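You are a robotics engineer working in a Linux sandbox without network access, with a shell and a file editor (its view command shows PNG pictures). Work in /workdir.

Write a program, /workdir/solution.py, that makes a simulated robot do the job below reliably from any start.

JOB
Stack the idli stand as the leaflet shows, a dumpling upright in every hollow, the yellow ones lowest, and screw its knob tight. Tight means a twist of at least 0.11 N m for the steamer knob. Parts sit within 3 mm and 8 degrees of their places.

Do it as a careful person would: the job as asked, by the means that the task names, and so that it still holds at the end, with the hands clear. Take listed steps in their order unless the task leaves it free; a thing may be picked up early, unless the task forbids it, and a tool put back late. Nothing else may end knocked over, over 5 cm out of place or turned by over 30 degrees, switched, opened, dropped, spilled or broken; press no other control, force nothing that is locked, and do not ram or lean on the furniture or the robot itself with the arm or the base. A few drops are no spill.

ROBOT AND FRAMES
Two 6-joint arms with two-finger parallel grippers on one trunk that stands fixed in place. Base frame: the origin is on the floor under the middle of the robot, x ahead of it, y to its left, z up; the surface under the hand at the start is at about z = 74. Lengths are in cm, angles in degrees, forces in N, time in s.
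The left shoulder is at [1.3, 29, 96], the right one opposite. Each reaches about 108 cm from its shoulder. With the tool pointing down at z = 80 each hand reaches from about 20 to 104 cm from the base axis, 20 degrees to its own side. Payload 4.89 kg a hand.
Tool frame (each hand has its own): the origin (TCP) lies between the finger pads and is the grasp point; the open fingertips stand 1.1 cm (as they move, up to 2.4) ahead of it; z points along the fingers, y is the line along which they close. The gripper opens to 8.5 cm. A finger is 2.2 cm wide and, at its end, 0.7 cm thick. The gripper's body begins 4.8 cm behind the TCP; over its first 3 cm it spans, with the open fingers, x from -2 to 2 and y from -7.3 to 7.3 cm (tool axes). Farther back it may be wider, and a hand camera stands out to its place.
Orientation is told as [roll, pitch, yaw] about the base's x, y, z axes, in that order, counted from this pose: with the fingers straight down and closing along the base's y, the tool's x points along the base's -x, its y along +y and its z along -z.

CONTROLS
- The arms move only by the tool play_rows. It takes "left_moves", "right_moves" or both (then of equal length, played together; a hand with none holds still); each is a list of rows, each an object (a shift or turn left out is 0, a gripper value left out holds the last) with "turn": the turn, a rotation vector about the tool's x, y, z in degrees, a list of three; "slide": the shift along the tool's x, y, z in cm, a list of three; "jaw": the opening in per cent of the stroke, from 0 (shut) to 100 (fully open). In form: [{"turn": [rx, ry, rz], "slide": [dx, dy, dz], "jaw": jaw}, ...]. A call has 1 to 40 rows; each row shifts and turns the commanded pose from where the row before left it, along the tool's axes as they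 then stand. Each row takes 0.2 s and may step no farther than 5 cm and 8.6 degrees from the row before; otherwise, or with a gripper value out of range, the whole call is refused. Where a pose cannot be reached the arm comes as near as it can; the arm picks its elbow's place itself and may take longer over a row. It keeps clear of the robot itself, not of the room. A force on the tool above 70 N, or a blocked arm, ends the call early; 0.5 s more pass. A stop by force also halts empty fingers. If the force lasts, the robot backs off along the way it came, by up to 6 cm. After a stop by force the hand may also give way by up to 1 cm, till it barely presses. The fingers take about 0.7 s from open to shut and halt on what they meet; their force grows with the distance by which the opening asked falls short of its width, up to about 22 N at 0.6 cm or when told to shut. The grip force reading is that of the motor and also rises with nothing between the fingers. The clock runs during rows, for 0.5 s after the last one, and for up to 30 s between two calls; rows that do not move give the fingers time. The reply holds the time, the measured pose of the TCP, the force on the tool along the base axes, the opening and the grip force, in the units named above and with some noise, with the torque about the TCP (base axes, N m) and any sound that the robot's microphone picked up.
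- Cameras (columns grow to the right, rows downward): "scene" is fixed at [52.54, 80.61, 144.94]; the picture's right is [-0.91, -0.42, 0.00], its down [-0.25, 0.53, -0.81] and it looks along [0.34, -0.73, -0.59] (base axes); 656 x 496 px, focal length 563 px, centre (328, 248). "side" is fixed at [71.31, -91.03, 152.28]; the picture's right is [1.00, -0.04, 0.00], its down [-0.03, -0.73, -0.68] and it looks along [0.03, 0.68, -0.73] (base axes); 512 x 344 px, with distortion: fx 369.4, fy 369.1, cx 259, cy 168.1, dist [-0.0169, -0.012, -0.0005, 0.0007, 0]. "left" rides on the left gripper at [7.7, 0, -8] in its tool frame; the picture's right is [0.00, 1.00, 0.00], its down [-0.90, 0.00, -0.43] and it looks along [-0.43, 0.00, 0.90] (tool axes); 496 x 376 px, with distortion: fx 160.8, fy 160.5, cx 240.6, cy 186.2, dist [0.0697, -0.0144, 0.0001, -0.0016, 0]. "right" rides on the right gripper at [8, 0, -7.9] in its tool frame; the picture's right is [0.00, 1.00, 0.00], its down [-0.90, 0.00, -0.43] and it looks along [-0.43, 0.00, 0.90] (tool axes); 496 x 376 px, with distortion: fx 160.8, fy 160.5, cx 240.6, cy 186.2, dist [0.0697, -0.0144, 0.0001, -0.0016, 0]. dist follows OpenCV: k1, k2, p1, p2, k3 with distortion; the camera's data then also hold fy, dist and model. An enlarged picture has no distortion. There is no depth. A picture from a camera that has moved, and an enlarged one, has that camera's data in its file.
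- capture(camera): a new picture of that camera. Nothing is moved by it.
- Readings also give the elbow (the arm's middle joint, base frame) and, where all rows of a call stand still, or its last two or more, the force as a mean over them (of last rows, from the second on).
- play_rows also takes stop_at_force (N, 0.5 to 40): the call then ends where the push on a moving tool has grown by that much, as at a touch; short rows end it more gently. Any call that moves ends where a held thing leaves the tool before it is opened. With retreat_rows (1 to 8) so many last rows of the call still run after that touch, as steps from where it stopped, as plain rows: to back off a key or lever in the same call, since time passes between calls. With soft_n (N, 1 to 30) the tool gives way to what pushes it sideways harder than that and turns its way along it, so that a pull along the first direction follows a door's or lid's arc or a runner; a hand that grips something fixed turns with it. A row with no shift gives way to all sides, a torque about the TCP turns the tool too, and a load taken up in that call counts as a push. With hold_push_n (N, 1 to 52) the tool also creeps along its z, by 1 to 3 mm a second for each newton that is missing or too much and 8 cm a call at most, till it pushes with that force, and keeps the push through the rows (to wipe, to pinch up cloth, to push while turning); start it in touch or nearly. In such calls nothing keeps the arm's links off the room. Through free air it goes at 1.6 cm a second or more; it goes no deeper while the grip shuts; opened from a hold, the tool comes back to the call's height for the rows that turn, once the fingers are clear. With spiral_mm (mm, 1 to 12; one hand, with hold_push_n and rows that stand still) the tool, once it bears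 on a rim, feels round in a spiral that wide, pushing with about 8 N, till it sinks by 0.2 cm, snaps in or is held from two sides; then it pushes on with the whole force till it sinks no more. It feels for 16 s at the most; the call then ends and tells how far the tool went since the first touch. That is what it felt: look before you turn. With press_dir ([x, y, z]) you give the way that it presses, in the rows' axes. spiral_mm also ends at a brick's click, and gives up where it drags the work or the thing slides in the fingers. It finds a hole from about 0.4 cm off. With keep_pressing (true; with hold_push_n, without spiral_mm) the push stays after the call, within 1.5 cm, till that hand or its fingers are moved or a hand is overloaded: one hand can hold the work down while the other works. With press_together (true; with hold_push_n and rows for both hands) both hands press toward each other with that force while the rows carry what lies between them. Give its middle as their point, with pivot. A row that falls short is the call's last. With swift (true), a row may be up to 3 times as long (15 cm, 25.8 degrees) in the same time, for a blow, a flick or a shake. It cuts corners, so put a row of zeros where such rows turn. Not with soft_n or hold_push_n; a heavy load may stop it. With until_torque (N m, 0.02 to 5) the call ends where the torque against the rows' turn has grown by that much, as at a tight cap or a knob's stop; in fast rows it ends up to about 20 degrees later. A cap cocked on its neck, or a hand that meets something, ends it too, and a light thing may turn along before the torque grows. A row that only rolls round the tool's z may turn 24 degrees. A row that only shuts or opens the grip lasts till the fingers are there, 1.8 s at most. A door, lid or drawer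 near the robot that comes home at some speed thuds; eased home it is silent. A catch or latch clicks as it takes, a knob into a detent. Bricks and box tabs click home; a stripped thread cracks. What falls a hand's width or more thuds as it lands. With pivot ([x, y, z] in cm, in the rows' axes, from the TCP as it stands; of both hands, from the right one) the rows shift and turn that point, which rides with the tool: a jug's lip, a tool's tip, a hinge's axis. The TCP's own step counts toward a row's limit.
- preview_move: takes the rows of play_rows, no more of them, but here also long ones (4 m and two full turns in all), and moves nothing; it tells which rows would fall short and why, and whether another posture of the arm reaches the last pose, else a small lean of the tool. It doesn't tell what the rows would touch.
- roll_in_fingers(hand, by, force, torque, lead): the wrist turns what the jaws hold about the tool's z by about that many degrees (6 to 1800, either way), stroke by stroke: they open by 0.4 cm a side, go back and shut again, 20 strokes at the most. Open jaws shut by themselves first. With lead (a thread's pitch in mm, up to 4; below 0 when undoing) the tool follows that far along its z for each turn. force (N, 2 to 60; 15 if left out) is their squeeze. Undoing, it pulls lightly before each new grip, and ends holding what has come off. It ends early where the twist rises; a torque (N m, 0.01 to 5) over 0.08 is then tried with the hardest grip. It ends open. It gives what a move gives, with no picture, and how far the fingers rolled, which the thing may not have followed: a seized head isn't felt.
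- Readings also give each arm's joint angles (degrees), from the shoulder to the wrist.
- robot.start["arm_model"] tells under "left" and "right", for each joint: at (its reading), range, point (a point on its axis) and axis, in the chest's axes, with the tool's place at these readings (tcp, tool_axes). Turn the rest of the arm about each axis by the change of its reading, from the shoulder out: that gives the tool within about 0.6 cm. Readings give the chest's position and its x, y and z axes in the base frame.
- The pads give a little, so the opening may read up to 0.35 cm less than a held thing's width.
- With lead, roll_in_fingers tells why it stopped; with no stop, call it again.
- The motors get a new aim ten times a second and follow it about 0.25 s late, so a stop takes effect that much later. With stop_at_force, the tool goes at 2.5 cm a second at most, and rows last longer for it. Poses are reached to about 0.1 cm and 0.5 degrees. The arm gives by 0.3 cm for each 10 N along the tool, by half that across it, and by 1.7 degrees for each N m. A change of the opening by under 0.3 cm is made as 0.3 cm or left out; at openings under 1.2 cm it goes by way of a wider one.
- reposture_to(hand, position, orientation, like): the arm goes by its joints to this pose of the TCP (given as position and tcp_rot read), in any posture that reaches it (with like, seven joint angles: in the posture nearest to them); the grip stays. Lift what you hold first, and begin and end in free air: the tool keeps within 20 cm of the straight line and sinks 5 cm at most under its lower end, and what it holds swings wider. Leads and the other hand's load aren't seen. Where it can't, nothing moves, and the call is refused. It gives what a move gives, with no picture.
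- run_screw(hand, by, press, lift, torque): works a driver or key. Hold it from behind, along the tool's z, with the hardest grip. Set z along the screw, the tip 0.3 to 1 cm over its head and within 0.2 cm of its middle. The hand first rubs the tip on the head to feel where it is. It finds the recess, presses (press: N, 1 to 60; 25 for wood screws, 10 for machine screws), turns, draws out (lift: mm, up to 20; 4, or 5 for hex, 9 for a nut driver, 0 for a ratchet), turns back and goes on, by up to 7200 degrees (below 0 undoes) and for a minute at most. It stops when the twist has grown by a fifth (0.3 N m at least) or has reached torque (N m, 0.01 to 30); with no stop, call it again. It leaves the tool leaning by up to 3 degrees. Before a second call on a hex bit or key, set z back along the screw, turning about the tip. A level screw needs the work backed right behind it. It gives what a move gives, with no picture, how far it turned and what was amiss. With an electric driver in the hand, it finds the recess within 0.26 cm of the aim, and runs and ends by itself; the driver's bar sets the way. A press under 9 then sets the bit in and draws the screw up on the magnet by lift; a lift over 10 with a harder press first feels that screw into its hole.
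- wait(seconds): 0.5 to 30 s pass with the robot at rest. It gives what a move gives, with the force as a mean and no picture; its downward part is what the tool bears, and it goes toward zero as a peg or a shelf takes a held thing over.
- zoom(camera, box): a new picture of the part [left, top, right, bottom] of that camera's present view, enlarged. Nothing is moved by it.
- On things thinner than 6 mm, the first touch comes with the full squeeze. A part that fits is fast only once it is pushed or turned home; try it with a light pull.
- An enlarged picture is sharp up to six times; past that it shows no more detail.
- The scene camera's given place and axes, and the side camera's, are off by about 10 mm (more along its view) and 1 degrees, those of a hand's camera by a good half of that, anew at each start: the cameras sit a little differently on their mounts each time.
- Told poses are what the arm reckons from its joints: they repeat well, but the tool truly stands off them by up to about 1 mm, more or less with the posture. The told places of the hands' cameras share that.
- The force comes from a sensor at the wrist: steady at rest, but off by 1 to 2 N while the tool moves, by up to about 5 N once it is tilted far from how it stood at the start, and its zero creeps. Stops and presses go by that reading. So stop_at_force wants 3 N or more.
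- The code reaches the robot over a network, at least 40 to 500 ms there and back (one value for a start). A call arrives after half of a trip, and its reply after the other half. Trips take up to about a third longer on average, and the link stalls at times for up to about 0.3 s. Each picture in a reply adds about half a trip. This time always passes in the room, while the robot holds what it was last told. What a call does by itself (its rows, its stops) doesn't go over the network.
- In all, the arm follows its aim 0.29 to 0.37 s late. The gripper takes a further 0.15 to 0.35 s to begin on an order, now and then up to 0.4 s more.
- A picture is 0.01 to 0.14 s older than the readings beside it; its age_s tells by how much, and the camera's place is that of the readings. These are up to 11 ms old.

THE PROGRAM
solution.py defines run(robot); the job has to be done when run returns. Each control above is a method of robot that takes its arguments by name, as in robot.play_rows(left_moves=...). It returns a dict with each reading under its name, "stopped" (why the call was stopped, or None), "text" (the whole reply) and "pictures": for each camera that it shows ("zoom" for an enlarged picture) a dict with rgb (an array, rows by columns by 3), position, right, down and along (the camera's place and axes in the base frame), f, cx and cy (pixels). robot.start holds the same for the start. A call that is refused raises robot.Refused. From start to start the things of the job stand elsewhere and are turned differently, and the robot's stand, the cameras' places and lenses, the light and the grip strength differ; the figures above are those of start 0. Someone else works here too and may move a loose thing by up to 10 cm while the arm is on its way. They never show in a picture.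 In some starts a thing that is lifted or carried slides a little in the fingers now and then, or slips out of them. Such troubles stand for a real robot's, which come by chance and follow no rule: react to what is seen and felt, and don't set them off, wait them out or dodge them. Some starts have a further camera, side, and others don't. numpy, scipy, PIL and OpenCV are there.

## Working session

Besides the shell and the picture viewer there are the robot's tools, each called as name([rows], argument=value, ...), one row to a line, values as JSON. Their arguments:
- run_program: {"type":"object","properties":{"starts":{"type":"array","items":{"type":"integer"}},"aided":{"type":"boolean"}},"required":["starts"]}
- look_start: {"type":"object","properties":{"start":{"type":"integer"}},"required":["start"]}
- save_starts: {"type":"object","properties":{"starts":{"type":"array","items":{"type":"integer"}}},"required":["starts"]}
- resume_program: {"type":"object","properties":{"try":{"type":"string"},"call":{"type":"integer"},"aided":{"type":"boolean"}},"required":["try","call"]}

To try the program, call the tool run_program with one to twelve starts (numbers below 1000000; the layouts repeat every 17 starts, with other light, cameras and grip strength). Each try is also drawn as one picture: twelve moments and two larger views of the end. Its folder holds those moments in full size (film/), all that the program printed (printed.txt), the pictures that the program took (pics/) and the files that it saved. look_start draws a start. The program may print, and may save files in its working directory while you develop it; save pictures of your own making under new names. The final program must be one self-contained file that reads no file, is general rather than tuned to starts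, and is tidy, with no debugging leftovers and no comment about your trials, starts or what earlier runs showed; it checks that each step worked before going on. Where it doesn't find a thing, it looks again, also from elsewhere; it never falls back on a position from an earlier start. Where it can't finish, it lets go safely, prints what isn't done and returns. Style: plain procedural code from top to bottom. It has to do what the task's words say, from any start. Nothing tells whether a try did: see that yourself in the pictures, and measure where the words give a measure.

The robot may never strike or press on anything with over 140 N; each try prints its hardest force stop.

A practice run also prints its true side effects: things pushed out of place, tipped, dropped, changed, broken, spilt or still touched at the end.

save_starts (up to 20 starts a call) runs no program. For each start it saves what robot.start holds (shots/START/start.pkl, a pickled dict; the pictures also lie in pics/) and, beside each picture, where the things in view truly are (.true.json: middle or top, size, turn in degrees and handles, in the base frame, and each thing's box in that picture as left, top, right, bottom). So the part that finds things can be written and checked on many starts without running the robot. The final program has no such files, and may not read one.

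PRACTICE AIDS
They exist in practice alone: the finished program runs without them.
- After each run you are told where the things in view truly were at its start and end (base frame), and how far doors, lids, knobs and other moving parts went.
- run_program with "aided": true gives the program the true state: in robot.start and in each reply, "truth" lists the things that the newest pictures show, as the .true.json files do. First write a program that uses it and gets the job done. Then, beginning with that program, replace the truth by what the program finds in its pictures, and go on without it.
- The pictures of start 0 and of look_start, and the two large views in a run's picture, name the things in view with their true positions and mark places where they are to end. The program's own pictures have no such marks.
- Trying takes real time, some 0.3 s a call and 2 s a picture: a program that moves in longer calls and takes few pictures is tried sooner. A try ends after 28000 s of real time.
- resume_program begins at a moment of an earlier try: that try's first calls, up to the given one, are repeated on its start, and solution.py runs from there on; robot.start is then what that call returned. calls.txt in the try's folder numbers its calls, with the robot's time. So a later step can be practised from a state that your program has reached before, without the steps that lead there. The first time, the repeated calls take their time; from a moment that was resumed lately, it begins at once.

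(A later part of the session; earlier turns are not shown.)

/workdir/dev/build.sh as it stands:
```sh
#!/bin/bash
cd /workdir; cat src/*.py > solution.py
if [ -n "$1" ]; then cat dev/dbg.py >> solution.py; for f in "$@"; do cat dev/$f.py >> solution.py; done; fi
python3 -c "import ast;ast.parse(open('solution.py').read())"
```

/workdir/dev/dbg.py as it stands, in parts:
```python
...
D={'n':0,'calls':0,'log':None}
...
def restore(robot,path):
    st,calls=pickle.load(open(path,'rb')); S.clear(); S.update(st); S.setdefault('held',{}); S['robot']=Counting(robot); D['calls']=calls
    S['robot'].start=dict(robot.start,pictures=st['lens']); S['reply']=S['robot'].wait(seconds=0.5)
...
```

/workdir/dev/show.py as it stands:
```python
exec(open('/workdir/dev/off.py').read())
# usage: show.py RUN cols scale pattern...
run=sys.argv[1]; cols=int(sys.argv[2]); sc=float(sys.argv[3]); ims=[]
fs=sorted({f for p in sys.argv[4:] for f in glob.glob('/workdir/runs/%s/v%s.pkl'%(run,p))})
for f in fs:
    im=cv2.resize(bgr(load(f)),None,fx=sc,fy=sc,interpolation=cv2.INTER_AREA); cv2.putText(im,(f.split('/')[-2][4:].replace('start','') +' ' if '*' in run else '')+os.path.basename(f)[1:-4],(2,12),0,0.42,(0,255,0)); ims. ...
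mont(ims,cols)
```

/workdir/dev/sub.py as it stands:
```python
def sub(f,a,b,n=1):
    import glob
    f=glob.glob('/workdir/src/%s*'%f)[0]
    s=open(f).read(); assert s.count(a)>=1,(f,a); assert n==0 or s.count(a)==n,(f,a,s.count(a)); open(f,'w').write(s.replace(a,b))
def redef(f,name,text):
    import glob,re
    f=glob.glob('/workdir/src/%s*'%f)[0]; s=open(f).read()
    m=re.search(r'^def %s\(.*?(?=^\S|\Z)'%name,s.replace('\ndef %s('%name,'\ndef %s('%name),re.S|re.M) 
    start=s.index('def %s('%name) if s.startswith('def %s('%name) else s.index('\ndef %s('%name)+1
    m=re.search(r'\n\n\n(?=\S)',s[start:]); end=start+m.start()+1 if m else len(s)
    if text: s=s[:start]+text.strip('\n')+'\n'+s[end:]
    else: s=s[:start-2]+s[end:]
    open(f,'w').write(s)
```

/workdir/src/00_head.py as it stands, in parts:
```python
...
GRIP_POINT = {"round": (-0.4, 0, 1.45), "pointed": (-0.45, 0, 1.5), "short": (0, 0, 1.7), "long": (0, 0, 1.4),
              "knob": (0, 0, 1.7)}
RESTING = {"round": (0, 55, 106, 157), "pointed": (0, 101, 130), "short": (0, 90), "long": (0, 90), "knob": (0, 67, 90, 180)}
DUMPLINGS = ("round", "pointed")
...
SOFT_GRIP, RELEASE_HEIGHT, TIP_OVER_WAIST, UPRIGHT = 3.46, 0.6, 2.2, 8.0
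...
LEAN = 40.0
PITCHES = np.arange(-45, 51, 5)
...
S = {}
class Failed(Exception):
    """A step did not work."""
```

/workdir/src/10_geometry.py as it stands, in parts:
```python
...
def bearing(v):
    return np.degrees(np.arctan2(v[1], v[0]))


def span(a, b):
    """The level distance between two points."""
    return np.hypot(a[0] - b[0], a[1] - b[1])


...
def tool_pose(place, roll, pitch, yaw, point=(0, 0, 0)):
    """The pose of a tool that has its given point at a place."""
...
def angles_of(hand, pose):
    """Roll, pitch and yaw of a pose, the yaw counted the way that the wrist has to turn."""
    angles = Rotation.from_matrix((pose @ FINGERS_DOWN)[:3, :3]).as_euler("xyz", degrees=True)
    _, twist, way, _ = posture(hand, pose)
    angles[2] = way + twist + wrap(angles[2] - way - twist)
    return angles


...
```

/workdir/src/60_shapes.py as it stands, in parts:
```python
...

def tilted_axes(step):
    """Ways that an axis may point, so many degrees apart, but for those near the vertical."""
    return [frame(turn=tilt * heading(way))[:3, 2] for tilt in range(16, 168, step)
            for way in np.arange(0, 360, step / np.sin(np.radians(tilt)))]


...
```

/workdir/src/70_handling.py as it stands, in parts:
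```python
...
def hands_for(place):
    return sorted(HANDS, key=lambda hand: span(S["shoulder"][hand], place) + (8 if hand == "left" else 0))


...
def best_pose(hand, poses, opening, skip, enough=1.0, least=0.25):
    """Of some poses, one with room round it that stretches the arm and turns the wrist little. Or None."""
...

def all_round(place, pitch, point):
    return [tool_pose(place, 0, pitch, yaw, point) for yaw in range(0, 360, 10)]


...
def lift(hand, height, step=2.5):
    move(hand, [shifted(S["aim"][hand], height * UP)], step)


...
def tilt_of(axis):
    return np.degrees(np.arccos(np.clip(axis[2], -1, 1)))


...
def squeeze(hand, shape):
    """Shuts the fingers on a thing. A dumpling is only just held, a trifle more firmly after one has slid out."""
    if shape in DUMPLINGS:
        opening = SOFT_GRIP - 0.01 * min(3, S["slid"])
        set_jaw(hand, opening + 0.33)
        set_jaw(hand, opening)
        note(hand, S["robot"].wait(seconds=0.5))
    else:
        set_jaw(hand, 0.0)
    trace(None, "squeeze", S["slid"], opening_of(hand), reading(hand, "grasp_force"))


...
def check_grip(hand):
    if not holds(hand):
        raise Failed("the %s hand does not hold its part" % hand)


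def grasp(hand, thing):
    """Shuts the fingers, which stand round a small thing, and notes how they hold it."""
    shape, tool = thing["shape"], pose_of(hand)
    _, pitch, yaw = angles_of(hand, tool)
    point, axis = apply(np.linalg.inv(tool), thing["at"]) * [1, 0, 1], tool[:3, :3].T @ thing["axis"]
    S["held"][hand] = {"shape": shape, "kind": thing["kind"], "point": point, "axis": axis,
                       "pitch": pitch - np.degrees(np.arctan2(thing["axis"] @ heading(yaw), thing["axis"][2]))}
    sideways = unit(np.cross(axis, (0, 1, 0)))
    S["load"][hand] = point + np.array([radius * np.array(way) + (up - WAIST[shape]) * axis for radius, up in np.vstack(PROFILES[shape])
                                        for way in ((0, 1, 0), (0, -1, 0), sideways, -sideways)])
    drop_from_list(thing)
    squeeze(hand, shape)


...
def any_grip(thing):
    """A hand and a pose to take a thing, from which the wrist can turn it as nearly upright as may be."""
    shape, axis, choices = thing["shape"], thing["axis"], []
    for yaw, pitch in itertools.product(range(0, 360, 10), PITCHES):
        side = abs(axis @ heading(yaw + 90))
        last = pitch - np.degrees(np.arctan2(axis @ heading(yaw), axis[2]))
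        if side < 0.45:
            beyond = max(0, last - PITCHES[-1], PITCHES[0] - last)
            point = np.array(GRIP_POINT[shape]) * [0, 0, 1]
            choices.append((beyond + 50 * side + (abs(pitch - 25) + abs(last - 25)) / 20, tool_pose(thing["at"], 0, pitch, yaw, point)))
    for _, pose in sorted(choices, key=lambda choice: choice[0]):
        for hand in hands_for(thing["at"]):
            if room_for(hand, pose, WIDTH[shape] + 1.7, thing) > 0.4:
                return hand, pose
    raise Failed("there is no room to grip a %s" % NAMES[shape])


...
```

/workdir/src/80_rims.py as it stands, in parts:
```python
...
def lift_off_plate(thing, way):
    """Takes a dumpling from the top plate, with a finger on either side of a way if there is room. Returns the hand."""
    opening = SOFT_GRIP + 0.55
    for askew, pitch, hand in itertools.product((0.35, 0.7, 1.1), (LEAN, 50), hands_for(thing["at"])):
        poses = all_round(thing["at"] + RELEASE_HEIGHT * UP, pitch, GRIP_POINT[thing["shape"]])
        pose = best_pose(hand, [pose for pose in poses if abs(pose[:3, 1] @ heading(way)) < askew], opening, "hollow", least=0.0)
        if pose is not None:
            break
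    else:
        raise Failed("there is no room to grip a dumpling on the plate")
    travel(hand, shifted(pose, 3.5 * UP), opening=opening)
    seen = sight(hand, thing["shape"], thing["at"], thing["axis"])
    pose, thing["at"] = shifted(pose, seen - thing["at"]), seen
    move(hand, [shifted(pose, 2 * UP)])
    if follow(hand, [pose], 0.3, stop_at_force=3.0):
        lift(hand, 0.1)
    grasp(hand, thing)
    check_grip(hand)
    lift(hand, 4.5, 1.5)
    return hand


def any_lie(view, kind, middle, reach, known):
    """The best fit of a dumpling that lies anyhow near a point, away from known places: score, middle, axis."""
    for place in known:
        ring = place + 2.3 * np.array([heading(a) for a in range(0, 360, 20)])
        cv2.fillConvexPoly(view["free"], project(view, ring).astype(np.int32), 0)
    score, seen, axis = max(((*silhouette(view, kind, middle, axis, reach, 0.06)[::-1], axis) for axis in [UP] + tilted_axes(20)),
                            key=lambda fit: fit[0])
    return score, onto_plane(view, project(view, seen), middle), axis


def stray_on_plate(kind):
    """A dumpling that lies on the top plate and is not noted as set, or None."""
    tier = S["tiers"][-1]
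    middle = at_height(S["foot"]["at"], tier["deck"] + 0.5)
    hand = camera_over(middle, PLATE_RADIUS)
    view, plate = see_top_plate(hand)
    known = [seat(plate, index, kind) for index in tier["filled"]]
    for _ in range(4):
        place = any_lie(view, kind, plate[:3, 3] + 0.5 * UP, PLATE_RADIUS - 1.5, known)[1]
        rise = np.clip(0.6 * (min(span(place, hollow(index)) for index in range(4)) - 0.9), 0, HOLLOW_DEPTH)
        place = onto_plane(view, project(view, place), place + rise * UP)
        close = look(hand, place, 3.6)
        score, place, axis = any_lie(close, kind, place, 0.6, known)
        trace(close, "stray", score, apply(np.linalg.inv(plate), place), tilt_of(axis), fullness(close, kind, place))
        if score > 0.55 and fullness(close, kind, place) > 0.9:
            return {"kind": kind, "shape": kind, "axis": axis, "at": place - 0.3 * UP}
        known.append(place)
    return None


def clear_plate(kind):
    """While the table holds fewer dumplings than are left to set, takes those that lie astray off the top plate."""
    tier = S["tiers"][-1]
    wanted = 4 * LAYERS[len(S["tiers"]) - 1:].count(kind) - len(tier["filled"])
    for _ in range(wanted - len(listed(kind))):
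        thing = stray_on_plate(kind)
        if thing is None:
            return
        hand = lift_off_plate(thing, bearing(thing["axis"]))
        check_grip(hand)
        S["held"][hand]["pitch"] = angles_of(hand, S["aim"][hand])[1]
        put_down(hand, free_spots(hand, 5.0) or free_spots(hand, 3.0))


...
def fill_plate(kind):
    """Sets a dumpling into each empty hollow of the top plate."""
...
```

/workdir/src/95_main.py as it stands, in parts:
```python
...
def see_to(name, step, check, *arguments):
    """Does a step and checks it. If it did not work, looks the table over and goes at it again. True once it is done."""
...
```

View /tmp/v0.png

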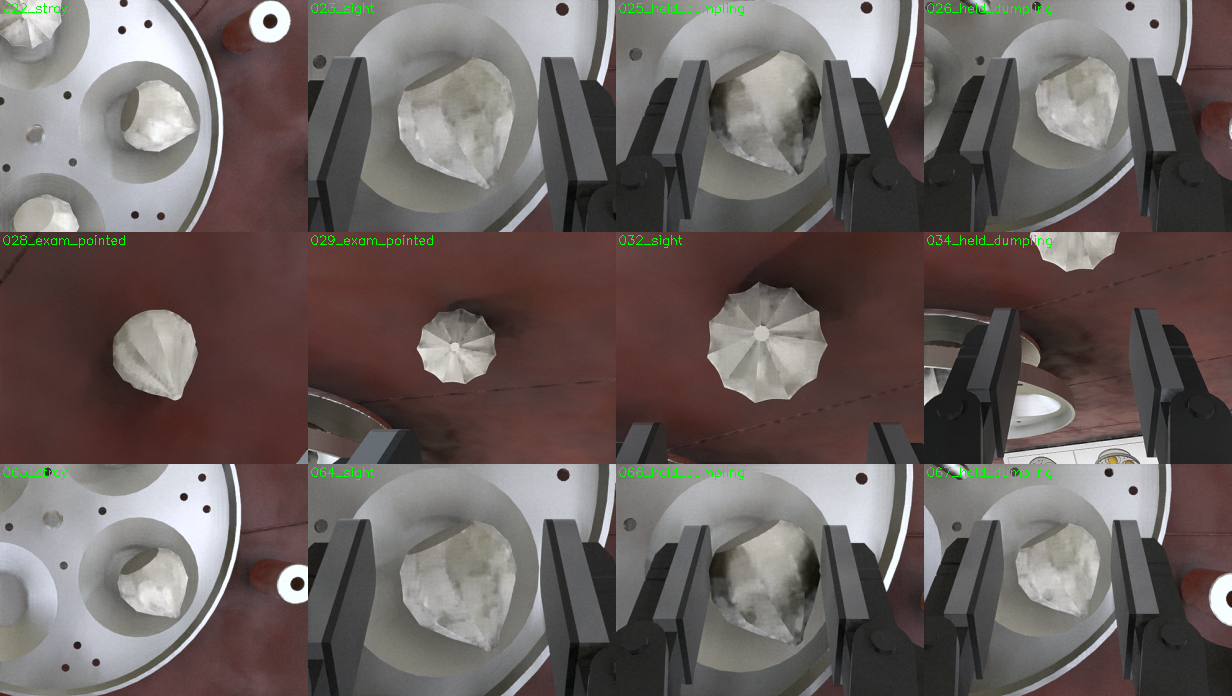

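```bash
cd /workdir; ls runs/038_start35 | grep -v pkl; cat runs/038_start35/printed.txt | tail -5 | cut -c1-250; for f in g1 g2 g5 g6 g7; do echo "--- $f"; cat dev/$f.py; done; for d in runs/02[3-9]* runs/030* runs/036*; do echo "== $d"; head -c 900 $d/printed.txt; done
```

```text
calls.txt
drift.txt
film
film.png
log.txt
pics
printed.txt
solution.py
dumpling 1 of plate 2: the right hand does not hold its part
dumpling 2 of plate 2: the right hand does not hold its part
dumpling 2 of plate 3: the right hand does not hold its part
dumpling 2 of plate 3: the plate on the stand is not seen
knob: no knob knob could be picked up
--- g1
def width(hand):
    mid=apply(pose_of(hand),GRIP_POINT['round']); v=look(hand,mid,3.0); pl=frame(mid,bearing(pose_of(hand)[:3,1])*UP)
    rgb,valid,grid=flatten(v,pl,2.3,0.02); m=filled(hues(rgb)['yellow'],3000); m=cv2.morphologyEx(m.astype(np.uint8),cv2.MORPH_OPEN,disc(25))>0
    g=grid[m]; return np.ptp(g[:,0]),np.ptp(g[:,1])
def seq(hand,ops):
    out=''
    for o in ops:
        set_jaw(hand,o); out+=' %.2f>%.2f/%.1f%s'%(o,opening_of(hand),reading(hand,'grasp_force'),'L' if S['reply']['stopped'] else '')
    return out
def run(robot):
    restore(robot,'/workdir/runs/022_start34/state_plate_1.pkl'); hand='right'; S['aim'][hand]=pose_of(hand)
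    print('w %.2f %.2f'%width(hand))
    for ops in [(4.1,3.8,3.49)]*3+[(4.0,3.7,3.39)]*3+[(3.9,3.6,3.29)]*3+[(3.8,3.5,3.19)]*3+[(3.7,3.4,3.09)]*3:
        out=seq(hand,ops); set_jaw(hand,5.3); print(out,'w %.2f %.2f'%width(hand))
--- g2
def spot(hand):
    cam=S['robot'].start['scene0']; mid=apply(pose_of(hand),GRIP_POINT['round']); l=apply(np.linalg.inv(told_camera(cam)),mid); p=l[:2]/l[2]*cam['f']+[cam['cx'],cam['cy']]
    if 'box' not in D: D['box']=[int(p[0]-55),int(p[1]-41),int(p[0]+55),int(p[1]+42)]
    z=S['robot'].zoom(camera='scene',box=D['box'])['pictures']['zoom']; m=hues(z['rgb'].astype(np.float32))['yellow']; lab,n=ndimage.label(m)
    cv2.imwrite('z.png',z['rgb'][:,:,::-1])
    if not n: return None
    k=np.bincount(lab.ravel())[1:].argmax()+1; return np.array(ndimage.center_of_mass(lab==k))*l[2]/z['f']
def run(robot):
    restore(robot,'/workdir/runs/022_start34/state_plate_1.pkl'); hand='right'; S['aim'][hand]=pose_of(hand); home=pose_of(hand)
    S['robot'].start['scene0']=robot.capture(camera='scene')['pictures']['scene']
    print('w %.2f %.2f'%width(hand))
    for a in [3.42,3.42,3.42,3.48,3.48,3.52,3.52,3.38,3.38,3.38]:
        out=seq(hand,(a+0.31,a))
        up=shifted(home,[0,0,9]); st=follow(hand,[up],1.5); p=spot(hand)
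        far=tool_pose(up[:3,3]+[-10,-20,3],0,40,angles_of(hand,up)[2]+(60 if angles_of(hand,up)[2]<0 else -60))
        st2=follow(hand,glide(hand,up,far,2.0),2.3); st3=follow(hand,glide(hand,S['aim'][hand],up,2.0),2.3); q=spot(hand); out+=' end %.2f/%.1f'%(opening_of(hand),reading(hand,'grasp_force'))
        follow(hand,[shifted(home,[0,0,1])],1.5); follow(hand,[shifted(home,[0,0,0.03])],0.5)
        set_jaw(hand,5.3); print(out,st,st2,st3,p,None if p is None or q is None else q-p,'w %.2f %.2f'%width(hand))
--- g5
def run(robot):
    def go(rows):
        r=robot.play_rows(right_moves=rows); return r
    def sh(r,t0): return '%.2f/%.1f%s(%.1f)'%(r['right_opening'],r['right_grasp_force'],'L' if r['stopped'] else '',r['time_s']-t0)
    J=lambda o:100*o/8.5
    shown=0
    for mode in 'ABAB':
        out=''
        for k in range(9):
            t=go([{'jaw':J(3.72)},{}])['time_s']
            if mode=='A': r=go([{'jaw':J(3.39)},{}])
            else: r=go([{'jaw':J(3.39),'slide':[0.03,0,0]},{'slide':[-0.03,0,0]},{},{}])
            w=robot.wait(seconds=1.0)
            out+=' '+sh(r,t)+'>'+sh(w,t)[:-5]
            if abs(r['right_opening']-3.42)>0.25 and shown<1: shown+=1; print(r['text'][:420])
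        print(mode,out)
--- g6
def rd(hand): return '%.2f/%.1f%s'%(opening_of(hand),reading(hand,'grasp_force'),'L' if S['reply']['stopped'] else '')
def run(robot):
    set_up(Counting(robot)); get_bearings(); log=open('g.txt','w')
    for thing in sorted(listed('round','pointed'),key=lambda t:t['at'][1])[:9]:
        kind=thing['kind']; hand='right'
        try:
            v=top_view(hand,thing); bases=[BOARD_HEIGHT if board_gap(thing['at'][None]*[1,1,0]+[0,0,S['table']+0.9])[0]<0 else 0]
            mid=at_height(thing['at'],bases[0]+WAIST[kind]); mid,sc=silhouette(v,kind,onto_plane(v,project(v,thing['at']),mid),UP,1.0); mid=onto_plane(v,project(v,mid),at_height(mid,bases[0]+WAIST[kind]))
            pose=best_pose(hand,all_round(mid,LEAN,GRIP_POINT[kind]),6.0,thing)
            if pose is None or sc<0.6: continue
            travel(hand,shifted(pose,3.5*UP),opening=6.0); seen=sight(hand,kind,mid,UP); pose=shifted(pose,seen-mid); touch_free(hand,pose)
        except Failed as e: print(e); continue
        w0=wid(hand,kind,seen); out='%s w %.2f|'%(kind,w0[0])
        for o in {'round':(3.56,3.53,3.53,3.50,3.50,-3.42,-3.36),'pointed':(3.53,3.50,3.50,3.47,3.47,-3.36,-3.28)}[kind]:
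            out+=' [%.2f] '%o
            if o>0:
                set_jaw(hand,o+0.33); set_jaw(hand,o); out+=rd(hand)
            else:
                set_jaw(hand,3.9); move(hand,[shifted(pose,1.5*UP)],1.0); set_jaw(hand,-o); out+=rd(hand)+'>'
                f0=reading(hand,'force'); st=follow(hand,[pose],0.12,stop_at_force=4.0); out+=rd(hand)+' fz%.1f dz%.2f'%((reading(hand,'force')-f0)[2],pose_of(hand)[2,3]-pose[2,3])
            up=shifted(pose,1.2*UP); st=follow(hand,[up]+[shifted(up,d) for d in ([0,0,1],[1,1,0],[-1,-1,1],[1,-1,0],[-1,1,1],[0,0,0])*2],2.3); out+=' '+rd(hand)
            m=apply(pose_of(hand),GRIP_POINT[kind]); w=wid(hand,kind,m); out+=' H' if w[1]>w0[1]*0.95 else ' --'
            follow(hand,[shifted(pose,0.05*UP)],0.5); set_jaw(hand,5.6); w=wid(hand,kind,seen); out+=' d%.2f;'%(w0[0]-w[0])
            if w0[0]-w[0]>0.05: break
        log.write(out+'\n'); log.flush(); lift(hand,6)
--- g7
def rd(hand): return '%.2f/%.1f%s'%(opening_of(hand),reading(hand,'grasp_force'),'L' if S['reply']['stopped'] else '')
def inh(hand,kind,point):
    mid=apply(pose_of(hand),point); v=look(hand,mid,3.0); w=outline(v,mid,kind); e=v['camera'][:3,3]; p=e+w*((mid[2]-0.15-e[2])/w[:,2])[:,None]; y=pose_of(hand)[:3,1]; x=np.cross(y,UP)
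    a,b=(p-mid)@y,(p-mid)@x; save_quiet(v,'inh')
    f=least_squares(lambda q:np.hypot(a,b-q[0])-q[1],[0,1.8],loss='soft_l1',f_scale=0.02).x
    return np.array([f[0],(e[2]-mid[2])/f[1]])
def run(robot):
    set_up(Counting(robot)); get_bearings(); log=open('g.txt','w')
    for thing in sorted(listed('round','pointed'),key=lambda t:t['at'][1])[:9]:
        kind=thing['kind']; hand='right'
        try:
            v=top_view(hand,thing); bases=[BOARD_HEIGHT if board_gap(thing['at'][None]*[1,1,0]+[0,0,S['table']+0.9])[0]<0 else 0]
            mid=at_height(thing['at'],bases[0]+WAIST[kind]); mid,sc=silhouette(v,kind,onto_plane(v,project(v,thing['at']),mid),UP,1.0); mid=onto_plane(v,project(v,mid),at_height(mid,bases[0]+WAIST[kind]))
            pose=best_pose(hand,all_round(mid,LEAN,GRIP_POINT[kind]),6.0,thing)
            if pose is None or sc<0.6: continue
            travel(hand,shifted(pose,3.5*UP),opening=5.3); out=kind
            for o in {'round':(3.48,3.45,3.42),'pointed':(3.49,3.465,3.44)}[kind]:
                seen=sight(hand,kind,mid,UP); pose=shifted(pose,seen-mid); out+=' mv%.2f'%span(seen,mid); mid=seen; touch_free(hand,pose); point=apply(np.linalg.inv(pose_of(hand)),seen)*[1,0,1]
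                w0=wid(hand,kind,seen); set_jaw(hand,o+0.33); set_jaw(hand,o); out+=' [%.2f] '%o+rd(hand); a=inh(hand,kind,point); R={'round':1.82,'pointed':1.71}[kind]
                up=shifted(pose,7*UP); follow(hand,[shifted(pose,2.5*UP),up],1.5); b=inh(hand,kind,point)
                far=tool_pose(up[:3,3]+[-8,-12,2],0,40,angles_of(hand,up)[2]+(100 if angles_of(hand,up)[2]<0 else -100))
                st=follow(hand,glide(hand,up,far,2.0)+glide(hand,far,up,2.0),2.3); c=inh(hand,kind,point); out+=' '+rd(hand)+' x %.2f %.2f z %.2f %.2f'%(b[0]-a[0],c[0]-a[0],(b[1]-a[1])*R,(c[1]-a[1])*R)
                follow(hand,[shifted(pose,1*UP)],2); follow(hand,[shifted(pose,0.2*UP)],0.5); set_jaw(hand,5.3); w=wid(hand,kind,seen); out+=' d%.2f;'%(w0[0]-w[0]); lift(hand,3.3)
        except Exception as e: out+=' '+str(e)[:50]
        log.write(out+'\n'); log.flush(); lift(hand,6)
== runs/023_start34
w 3.48 3.58
 4.10>4.12/0.0 3.80>3.84/0.0 3.49>3.55/0.1 w 3.48 3.56
 4.10>4.12/0.1 3.80>3.84/0.0 3.49>3.55/0.7 w 3.48 3.58
 4.10>4.15/0.1 3.80>3.84/0.1 3.49>3.55/0.4 w 3.48 3.58
 4.00>4.08/0.1 3.70>3.67/0.0 3.39>3.40/1.0 w 3.48 3.58
 4.00>4.00/0.0 3.70>3.67/0.1 3.39>3.44/0.4 w 3.48 3.56
 4.00>4.00/0.0 3.70>3.72/0.0 3.39>3.31/2.3 w 3.48 3.58
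 3.90>3.89/0.1 3.60>3.55/0.2 3.29>3.36/0.0L w 3.42 3.58
 3.90>3.89/0.1 3.60>3.55/0.0 3.29>3.31/0.8 w 3.40 3.58
 3.90>3.89/0.1 3.60>3.60/0.1 3.29>3.36/1.2 w 3.38 3.60
 3.80>3.79/0.0 3.50>3.52/0.1 3.19>3.19/2.7 w 3.38 3.56
 3.80>3.84/0.1 3.50>3.55/0.1 3.19>4.20/0.2L w 3.38 3.58
 3.80>3.79/0.0 3.50>3.52/0.1 3.19>3.24/0.2L w 3.26 3.58
 3.70>3.76/0.1 3.40>3.44/0.0 3.09>3.08/2.1 w 3.24 3.58
 3.70>3.76/0.1 3.40>3.44/0.1 3.09>3.08/1.4 w 3.26 3.56
 3.70>3.72/0.0 3.40>3.44/0.0 3.09>3.08/2.3 w 3.28 3.60
== runs/024_start34
w 3.48 3.58
 3.73>3.72/0.0 3.42>3.48/0.5 end 3.44/0.4 False False False [9.29 9.78] [0.02 0.09] w 3.50 3.60
 3.73>3.76/0.0 3.42>3.48/0.1 end 3.48/0.0 False False False [8.92 9.8 ] [0.09 0.01] w 3.48 3.58
 3.73>3.76/0.0 3.42>2.71/6.7 end 3.44/0.0 True False False [16.62  9.48] [-0.48  0.21] w 3.30 3.60
 3.79>3.84/0.1 3.48>3.44/0.0 end 3.44/0.0 False False False [16.14  9.66] [-0.01 -0.01] w 3.32 3.58
 3.79>3.84/0.1 3.48>3.44/0.0 end 3.44/0.1 False False False [16.12  9.62] [0.03 0.01] w 3.28 3.58
 3.83>3.84/0.0 3.52>3.55/0.2 end 3.55/0.1 False False False [16.13  9.64] [0.01 0.  ] w 3.30 3.60
 3.83>3.84/0.1 3.52>3.55/0.0 end 3.55/0.1 False False False [16.15  9.63] [-0.02  0.04] w 3.30 3.54
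 3.69>3.76/0.1 3.38>3.36/0.0 end 3.36/0.0 False False False [16.24  9.77] [ 0.02 -0.03] w 3.30 3.56
 3.69>3.64/0.0 3.38>3.40/0.3 end 3.36/0.1 False False False [9.11 9.61] [0.03 0.12] w 3.30 3.56
 3.69== runs/025_start34
['stopped', 'text', 'every row is in reach', 'pictures']
Traceback (most recent call last):
  File "solution.py", line 1887, in run
    set_jaw(hand,a+0.31); print(series(hand,a,9)); set_jaw(hand,5.3); print('   w %.2f %.2f'%width(hand))
                                ~~~~~~^^^^^^^^^^
  File "solution.py", line 1877, in series
    while out[-1]['time_s']-t0<1.2 and len(out)<n:
          ~~~~~~~^^^^^^^^^^
KeyError: 'time_s'
== runs/026_start34
3.35: 3.40/1.2 3.40/0.9 dt 2.30 [3.8 3.8 3.8 3.8 3.8 3.8 3.8]    w 3.48 3.56
3.30: 3.31/1.8 3.31/0.8 dt 2.30 [3.77 3.77 3.77 3.75 3.75 3.77 3.77]    w 3.50 3.58
3.25: 3.29/1.1 3.29/1.4 dt 2.40 [3.7 3.7 3.7 3.7 3.7 3.7 3.7]    w 3.52 3.62
3.20: 3.19/2.4 3.19/2.1 dt 2.20 [3.57 3.57 3.55 3.55 3.55 3.57 3.55]    w 3.50 3.58
3.10L: 3.12/0.1 3.17/0.3 dt 2.30 [3.57 3.57 3.57 3.57 3.57 3.57 3.57]    w 3.22 3.60
3.00L: 3.00/1.1 3.00/0.6 dt 2.30 [3.42 3.42 3.42 3.4  3.4  3.42 3.4 ]    w 3.10 3.62
== runs/027_start17
== runs/027_start34
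== runs/028_start17
time_s: 549.1
left_position: [47.98, 53.98, 101.94]
left_tcp_rot: [0.0, -0.1, -120.1]
left_force: [0.5, 0.8, -0.3]
left_mean force: [0.57, 0.81, -0.29]
left_torque: [-0.1, 0.05, 0.0]
left_opening: 8.53
left_grasp_force: 0.0
left_joint angles: [-33.9, -7.8, 0.0, 115.5, 107.7, 89.9, -154.0]
left_elbow: [1.59, 38.21, 138.11]
right_position: [89.49, -44.57, 76.7]
right_tcp_rot: [0.7, 40.0, -119.3]
right_force: [0.7, 1.0,
A  3.24/14.1(1.2)>3.40/0.2 3.43/0.4(1.2)>3.43/0.5 3.43/0.9L(2.4)>3.43/0.2 3.43/0.3(1.2)>3.43/0.5 3.08/11.3(1.2)>3.40/0.7 3.43/0.4(1.9)>3.43/0.5 3.35/0.1(2.1)>2.89/7.2 3.40/0.6(2.0)>3.40/0.5 3.43/0.4(1.9)>3.43/0.2
B  3.48/1.8L(1.8)>3.40/0.2 3.43/0.3(1.7)>3.43/0.2 3.43/0.4(1.6)>3.43/0.4 3.40/0.7L(2.0)>3.40/0.8 3.43/0.3(1.6)>3.43/0.6 3.43/0.6(1.7)>3.43/0.3 3.40/0.3L(1.8)>3.40/0.2 3.43/0.6(1.6)>3.43/0.6 4.35/1.4L(1.9)>3.43/0.1
A  3.51/0.0L(2.2)>3.43/0.8 3.40/0.2L(1.8)>3.43/0.7 3== runs/029_start17
== runs/029_start34
== runs/030_start17
== runs/030_start34
== runs/036_start57
[{'name': 'steamer foot', 'centre': [86.6, -8.8, 81.9], 'size': [13.2, 13.2, 15.9], 'yaw': 168.0, 'tilt': 0, 'foot_top_z': [74.0, 89.9]}, {'name': 'short spacer', 'centre': [86.6, -8.7, 76.2], 'size': [2.0, 2.0, 2.0], 'yaw': 163.0, 'tilt': 0, 'foot_top_z': [75.2, 77.2]}]
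grip 3.46 tilt 155.731054571514 [ 72.63 -22.25  75.68] [ -0.  50. -90.] None
 shut 3.53 0.6 [-0.4 -0.4 -0.2] None
 up 0.5 3.53 None
 up 1.2 3.53 None
grip 3.44 tilt 143.4090929022842 [ 72.6  -22.16  75.69] [ -0.  50. -90.] None
 shut 3.46 1.1 [-0.7  0.5 -0.6] None
 up 0.5 3.46 None
 up 1.2 3.46 None
grip 3.42 tilt 157.13563858001726 [ 72.72 -21.87  75.68] [ -0.  50. -50.] None
 shut 3.46 0.0 [-1.  -0.7  0.3] None
 up 0.5 3.46 None
 up 1.2 3.46 None
grip 3.4 tilt 149.80936651758472 [ 72.71 -21.79  75.68] [  0.  50. -60.] None
 shut 3.46 0.6 [-0.4 -1.3  0. ] None
Traceback (most recent call last):
```

```bash
cd /workdir; cat > /tmp/p2.py <<'E'
exec(open('/workdir/dev/sub.py').read())
sub('70','''def all_round(place, pitch, point):
    return [tool_pose(place, 0, pitch, yaw, point) for yaw in range(0, 360, 10)]''','''def all_round(place, pitch, point, first=0.0):
    return [tool_pose(place, 0, pitch, first + turn, point) for turn in range(0, 360, 10)]''')
sub('70','''    for yaw, pitch in itertools.product(range(0, 360, 10), PITCHES):
        side = abs''','''    for yaw, pitch in itertools.product(bearing(axis) + np.arange(0, 360, 10), PITCHES):
        side = abs''')
sub('70','beyond + 50 * side +','beyond + 150 * side +')
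sub('70','''        opening = SOFT_GRIP - 0.01 * min(3, S["slid"])
''','''        opening = SOFT_GRIP - np.interp(S["slid"], (0, 2, 4, 5, 8), (0.0, 0.03, 0.03, 0.1, 0.16))
''')
sub('70','a trifle more firmly after one has slid out','a trifle more firmly each time that it has slid out')
sub('80','itertools.product((0.35, 0.7, 1.1), (LEAN, 50), hands_for(thing["at"]))','itertools.product((0.1, 0.35, 0.7, 1.1), (LEAN, 50), hands_for(thing["at"]))')
sub('80','''pitch, GRIP_POINT[thing["shape"]])
        pose = best_pose(hand, [pose''','''pitch, GRIP_POINT[thing["shape"]], way)
        pose = best_pose(hand, [pose''')
sub('80','''    grasp(hand, thing)
    check_grip(hand)
    lift(hand, 4.5, 1.5)''','''    grasp(hand, thing)
    S["held"][hand]["pitch"] = pitch
    check_grip(hand)
    lift(hand, 4.5, 1.5)''')
sub('80','''        S["held"][hand]["pitch"] = angles_of(hand, S["aim"][hand])[1]
''','')
sub('80','def any_lie(view, kind, middle, reach, known):','def any_lie(view, kind, middle, reach, step, known):')
sub('80','tilted_axes(20)','tilted_axes(step)')
sub('80','PLATE_RADIUS - 1.5, known)','PLATE_RADIUS - 1.5, 20, known)')
sub('80','place, 0.6, known)','place, 0.6, 8, known)')
sub('80','tilt_of(axis), fullness','tilt_of(axis), bearing(axis), fullness')
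sub('00','''RESTING = {"round": (0, 55, 106, 157), "pointed": (0, 101, 130), "short"''','''RESTING = {"short"''')
E
python3 /tmp/p2.py; cat > dev/t2.py <<'E'

def run(robot):
    restore(robot,'/workdir/runs/039_start38/state_tipped.pkl')
    global LAYERS
    LAYERS=('pointed','pointed','round')
    def first(kind):
        if not S['attempt']: raise Failed('test')
        fill_plate(kind)
    print(see_to('dumplings',first,plate_is_full,'pointed'))
    print([(t['name'],t['centre'],t['tilt']) for t in D.get('truth',[]) if 'dumpling' in t['name'] and span(t['centre'],S['foot']['at'])<12])
E
dev/build.sh full t2
```

```text
(no output)
```

resume_program(try="039_start38", call=237, aided=true)

```text
start 38: the program ran to its end; ended at 1327 s after 482 calls; force stops 0; side effects: none; picture: runs/041_start38/film.png
truly, at the start (base frame, cm): steamer foot middle [75.6, -2.1, 81.9], turned 177.0 degrees; short spacer middle [79.5, -12.0, 75.0], turned 169.0 degrees; steamer plate middle [72.0, 17.0, 75.2], turned -90.0 degrees; round dumpling middle [74.3, -46.7, 76.5], turned 13.0 degrees; round dumpling middle [89.7, -4.0, 75.5], turned 48.0 degrees; round dumpling middle [88.3, -14.6, 75.5], turned -44.0 degrees; round dumpling middle [66.0, -53.8, 75.5], turned 42.0 degrees; long spacer middle [70.5, -13.4, 76.2], turned 134.0 degrees; steamer plate middle [81.2, 42.3, 75.2], turned -63.0 degrees; pointed dumpling middle [66.8, -29.9, 76.8], turned -91.0 degrees; pointed dumpling middle [100.2, -39.4, 75.8], turned -98.0 degrees; pointed dumpling middle [78.2, -20.9, 76.8], turned -45.0 degrees; pointed dumpling middle [98.6, -32.9, 75.8], turned 73.0 degrees; long spacer middle [61.9, -11.1, 76.2], turned -33.0 degrees; steamer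 plate middle [92.0, 24.0, 75.2], turned -50.0 degrees; pointed dumpling middle [68.8, -50.6, 75.6], turned -28.0 degrees
truly, at the end (base frame, cm): steamer foot middle [75.6, -2.1, 81.9], turned 177.0 degrees; steamer plate middle [75.6, -2.1, 77.2], turned -88.0 degrees; round dumpling middle [74.3, -46.7, 76.5], turned 13.0 degrees; round dumpling middle [89.7, -4.0, 75.5], turned 48.0 degrees; round dumpling middle [88.3, -14.6, 75.5], turned -44.0 degrees; round dumpling middle [66.0, -53.8, 75.5], turned 42.0 degrees; long spacer middle [70.5, -13.4, 76.2], turned 134.0 degrees; steamer plate middle [81.2, 42.3, 75.2], turned -63.0 degrees; pointed dumpling middle [71.8, 1.5, 78.1], turned 95.0 degrees; pointed dumpling middle [100.2, -39.4, 75.8], turned -98.0 degrees; pointed dumpling middle [79.2, 1.8, 78.1], turned -15.0 degrees; pointed dumpling middle [65.4, 14.5, 75.3], turned -148.0 degrees; long spacer middle [61.9, -11.1, 76.2], turned -33.0 degrees; steamer plate middle [92.0, 24.0, 75.2], turned -50.0 degrees; pointed dumpling middle [68.8, -50.6, 75.6], turned -28.0 degrees; pointed dumpling middle [79.3, -5.7, 78.1], turned 154.0 degrees
dumplings: test
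dumplings: a dumpling does not sit upright in its hollow
True
[('pointed dumpling', [71.8, 1.5, 78.1], 0), ('pointed dumpling', [79.2, 1.8, 78.1], 0), ('pointed dumpling', [79.3, -5.7, 78.1], 0)]
```

```bash
cd /workdir; grep -vE "top plate|carry|stock" runs/041_start38/log.txt | cut -c1-150 | awk '/stray|put down|FAILED|fit |CHECK|REPLY|False/' | head -70; tail -9 runs/041_start38/log.txt | cut -c1-120
```

```text
1 c238 t412 FAILED dumplings test
5 c265 t458 set [79.25  1.54 77.56] [ 0.24 -0.72  0.  ] 0.57 False
8 c267 t458 set [71.9   1.58 77.56] [ 0.15 -0.08  0.  ] 0.62 False
11 c269 t458 set [71.86 -5.78 77.52] [-0.36 -0.7   0.  ] 0.67 False
16 c273 t458 stray 0.78 [3.88 2.93 0.49] 112.00 125.71 1.00
22 c288 t492 put down 50 111.90 [66.   14.   73.94]
24 c291 t495 stray 0.78 [3.9  2.96 0.49] 56.00 131.94 1.00
30 c306 t532 put down 40.00 55.90 [76.   16.   73.94]
32 c309 t535 stray 0.69 [-3.45  3.56  0.45] 128.00 143.50 1.00
38 c324 t572 put down 40.00 128.20 [66.   26.   73.94]
40 c327 t575 stray 0.79 [-3.93 -4.28  0.76] 104.00 -153.18 1.00
46 c343 t619 put down 40.00 104.00 [70.   20.   73.94]
50 c351 t634 fit pointed 0.026 57.74 [75.87 15.41 75.54] -0.17 [(0.032, 39)]
55 c366 t663 put down 32.54 0.06 [66.   12.   73.94]
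59 c374 t678 fit pointed 0.025 0.56 [66.05 12.04 75.21] -0.04 [(0.032, 26)]
69 c398 t727 CHECKPOINT d1p1
73 c407 t746 fit pointed 0.023 101.65 [70.12 20.   75.65] 0.03 [(0.03, 71)]
78 c422 t778 put down -45.00 6.75 [66.   14.   73.94]
82 c430 t792 fit pointed 0.024 57.34 [65.61 13.31 75.56] -0.14 [(0.032, 155)]
87 c445 t820 put down -32.44 0.19 [66.   14.   73.94]
91 c453 t834 fit pointed 0.025 0.57 [65.94 13.79 75.26] 0.02 [(0.031, 34)]
101 c477 t882 CHECKPOINT d2p1
105 c486 t900 fit pointed 0.024 129.03 [66.17 25.92 75.58] -0.00 [(0.034, 28)]
110 c501 t932 put down -45.00 34.03 [66.   14.   73.94]
114 c509 t947 fit pointed 0.023 130.10 [64.55 12.59 75.6 ] 0.03 [(0.034, 165)]
119 c524 t978 put down -45.00 34.80 [66.   14.   73.94]
123 c532 t993 fit pointed 0.023 57.22 [66.16 13.85 75.55] -0.15 [(0.033, 152)]
128 c547 t1022 put down -32.02 0.19 [66.   14.   73.94]
132 c555 t1036 fit pointed 0.026 0.36 [65.95 13.9  75.23] -0.01 [(0.031, 35)]
142 c578 t1074 CHECKPOINT d3p1
146 c586 t1090 fit pointed 0.028 0.75 [ 98.59 -32.85  75.26] 0.01 [(0.032, 34)]
155 c609 t1132 set [79.35 -5.69 77.55] [ 0.33 -0.43  0.  ] 0.32 False
156 c609 t1132 FAILED dumplings a dumpling does not sit upright in its hollow
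169 c642 t1176 set [79.32 -5.68 77.5 ] [ 0.34 -0.42  0.  ] 0.35 False
171 c644 t1176 stray 0.73 [ 2.56 -1.84  1.25] 72.00 128.70 1.00
177 c659 t1213 put down 40.00 72.30 [66.   14.   73.94]
179 c662 t1216 stray 0.61 [ 3.98 -3.97  0.5 ] 120.00 -80.76 1.00
185 c677 t1251 put down 40.00 120.20 [76.   16.   73.94]
189 c686 t1272 fit pointed 0.027 0.14 [76.12 15.7  75.18] -0.06 [(0.032, 135)]
199 c710 t1323 CHECKPOINT d4p1
212 c719 t1325 CHECKPOINT dumplings
204 c715 t1325 star 0.37 [ 0.01 -0.06  2.19]
205 c715 t1325 set [71.76  1.46 77.53] [-0.01 -0.02  0.  ] 0.58 True
206 c716 t1325 top plate 0.68 [-0.    0.   -0.03] 1.62 0.19
207 c717 t1325 star 0.23 [-0.05 -0.01  2.21]
208 c717 t1325 set [71.97 -5.89 77.52] [ 0.12 -0.01  0.  ] 0.63 True
209 c718 t1325 top plate 0.67 [-0.01 -0.   -0.02] 1.62 0.19
210 c719 t1325 star 0.35 [-0.04 -0.04  2.2 ]
211 c719 t1325 set [79.31 -5.68 77.54] [0.03 0.01 0.  ] 0.57 True
212 c719 t1325 CHECKPOINT dumplings
```

```bash
cd /workdir; grep -E " star |held dump|squeeze" runs/041_start38/log.txt | cut -c1-110 | head -24; cat runs/038*/log.txt | awk '$4=="star"{print $5}' | sort -n | tr '\n' ' '; python3 dev/show.py 041_start38 4 0.62 '017*' '019*' '020*' '022*' '155*' '171*' '208*' '211*'
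```

```text
4 c265 t458 star 0.03 [-0.08 -0.22  2.16]
7 c267 t458 star 0.03 [ 0.08 -0.27  2.15]
10 c269 t458 star 0.05 [ 0.  -0.   2.2]
13 c271 t458 star 0.30 [-0.17  0.22  2.14]
18 c280 t481 squeeze 0 3.44 1.0
19 c281 t481 held dumpling [79.52  0.79 77.62] [ 0.51 -0.06  0.47] 0.45 1.00 True 3.44
20 c283 t483 held dumpling [79.92  0.26 82.09] [-0.64  0.07 -0.54] 0.24 1.00 True 3.44
26 c298 t520 squeeze 0 3.48 0.3
27 c299 t520 held dumpling [79.53  0.75 77.61] [0.42 0.32 0.39] 0.39 1.00 True 3.48
28 c301 t522 held dumpling [79.4   1.38 82.  ] [-0. -0. -0.] 0.52 1.00 True 3.48
34 c316 t560 squeeze 0 3.44 0.4
35 c317 t560 held dumpling [72.03  1.37 77.64] [-0.02 -0.01 -0.02] 0.38 1.00 True 3.44
36 c319 t562 held dumpling [72.    1.4  82.17] [0.01 0.01 0.01] 0.53 1.00 True 3.44
42 c335 t606 squeeze 0 3.44 0.9
43 c336 t606 held dumpling [71.8  -6.56 77.81] [-0.01  0.02 -0.01] 0.49 1.00 True 3.44
44 c338 t608 held dumpling [71.8  -6.59 82.33] [ 0.02 -0.02  0.02] 0.54 1.00 True 3.44
52 c359 t650 squeeze 0 3.44 0.4
53 c361 t652 held dumpling [75.77 15.51 80.61] [ 0.02 -0.    0.01] 0.32 1.00 True 3.44
61 c382 t692 squeeze 0 3.48 1.0
62 c384 t694 held dumpling [66.05 12.07 80.11] [-0.    0.01 -0.  ] 0.49 0.99 True 3.48
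65 c388 t708 held dumpling [79.16  1.65 82.25] [-0.02 -0.16 -0.02] 0.27 1.00 True 3.48
67 c398 t727 star 0.35 [0.1  0.01 2.2 ]
75 c415 t764 squeeze 0 3.44 0.4
76 c417 t766 held dumpling [70.06 20.01 80.54] [-0.12 -0.   -0.09] 0.33 1.00 True 3.44
-0.10 -0.09 -0.08 -0.04 -0.04 -0.02 0.27 0.29 0.32 0.33 0.33 0.33 0.34 0.34 0.34 0.34 0.35 0.35 0.36 0.37 0.37 0.37 0.38 0.38 0.39 0.39 0.39 0.41 0.41 0.42 0.43 0.43 0.44 0.45 0.45 0.47 0.47 0.47 0.48 0.49 
```

View /tmp/v0.png

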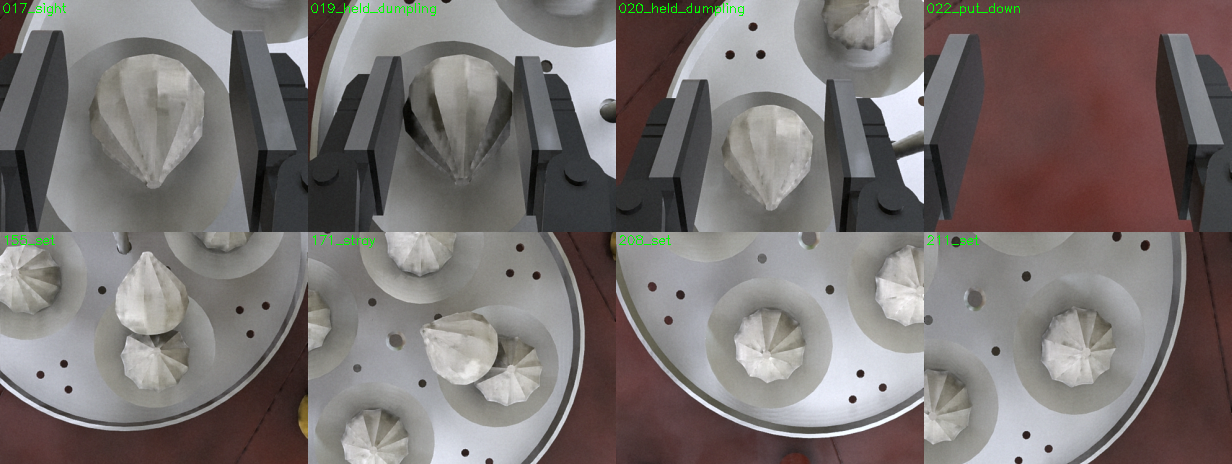

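```bash
cd /workdir; cat > /tmp/t4.py <<'E'
exec(open('/workdir/dev/off.py').read())
import re
rows=[]
for run in sorted(glob.glob('/workdir/runs/038*')+glob.glob('/workdir/runs/04[01]*')):
    k=0;kind=None
    for l in open(run+'/log.txt'):
        if ' sight ' in l: kind=l.split()[4]
        if ' squeeze ' in l: k=0
        m=re.search(r'held dumpling \[(.*?)\] \[(.*?)\] (\S+) (\S+) (\w+)',l)
        if m:
            k+=1
            if k>1 and kind=='pointed': rows.append((float(m.group(3)),np.linalg.norm(np.array(m.group(2).split(),float)),m.group(5),run[-11:],l.split()[0]))
for r in sorted(rows)[:26]: print('%.2f %.2f %s %s %s'%r)
print(sorted(round(r[1],2) for r in rows if r[0]>0.3)[-12:])
E
python3 /tmp/t4.py
```

```text
0.12 0.55 False 040_start38 155
0.13 0.39 False 040_start38 287
0.14 0.30 False 040_start38 243
0.15 0.04 False 040_start38 221
0.15 0.09 False 040_start38 89
0.15 0.22 False 040_start38 111
0.15 0.37 False 040_start38 133
0.15 0.56 False 040_start38 26
0.16 0.16 False 040_start38 199
0.16 0.18 False 040_start38 177
0.16 0.19 False 040_start38 265
0.16 0.21 False 040_start38 67
0.24 0.22 True 041_start38 152
0.24 0.84 True 041_start38 20
0.26 0.05 True 038_start38 155
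0.27 0.08 True 038_start37 295
0.27 0.15 True 041_start38 97
0.27 0.16 True 041_start38 65
0.28 0.15 True 038_start38 169
0.30 0.14 True 038_start38 141
0.31 0.02 True 038_start44 250
0.31 0.08 True 038_start37 309
0.31 0.10 True 038_start44 175
0.31 0.14 True 038_start38 183
0.32 0.06 True 038_start37 323
0.32 0.10 True 038_start35 421
[np.float64(0.1), np.float64(0.1), np.float64(0.1), np.float64(0.1), np.float64(0.12), np.float64(0.12), np.float64(0.12), np.float64(0.13), np.float64(0.14), np.float64(0.14), np.float64(0.15), np.float64(0.16)]
```

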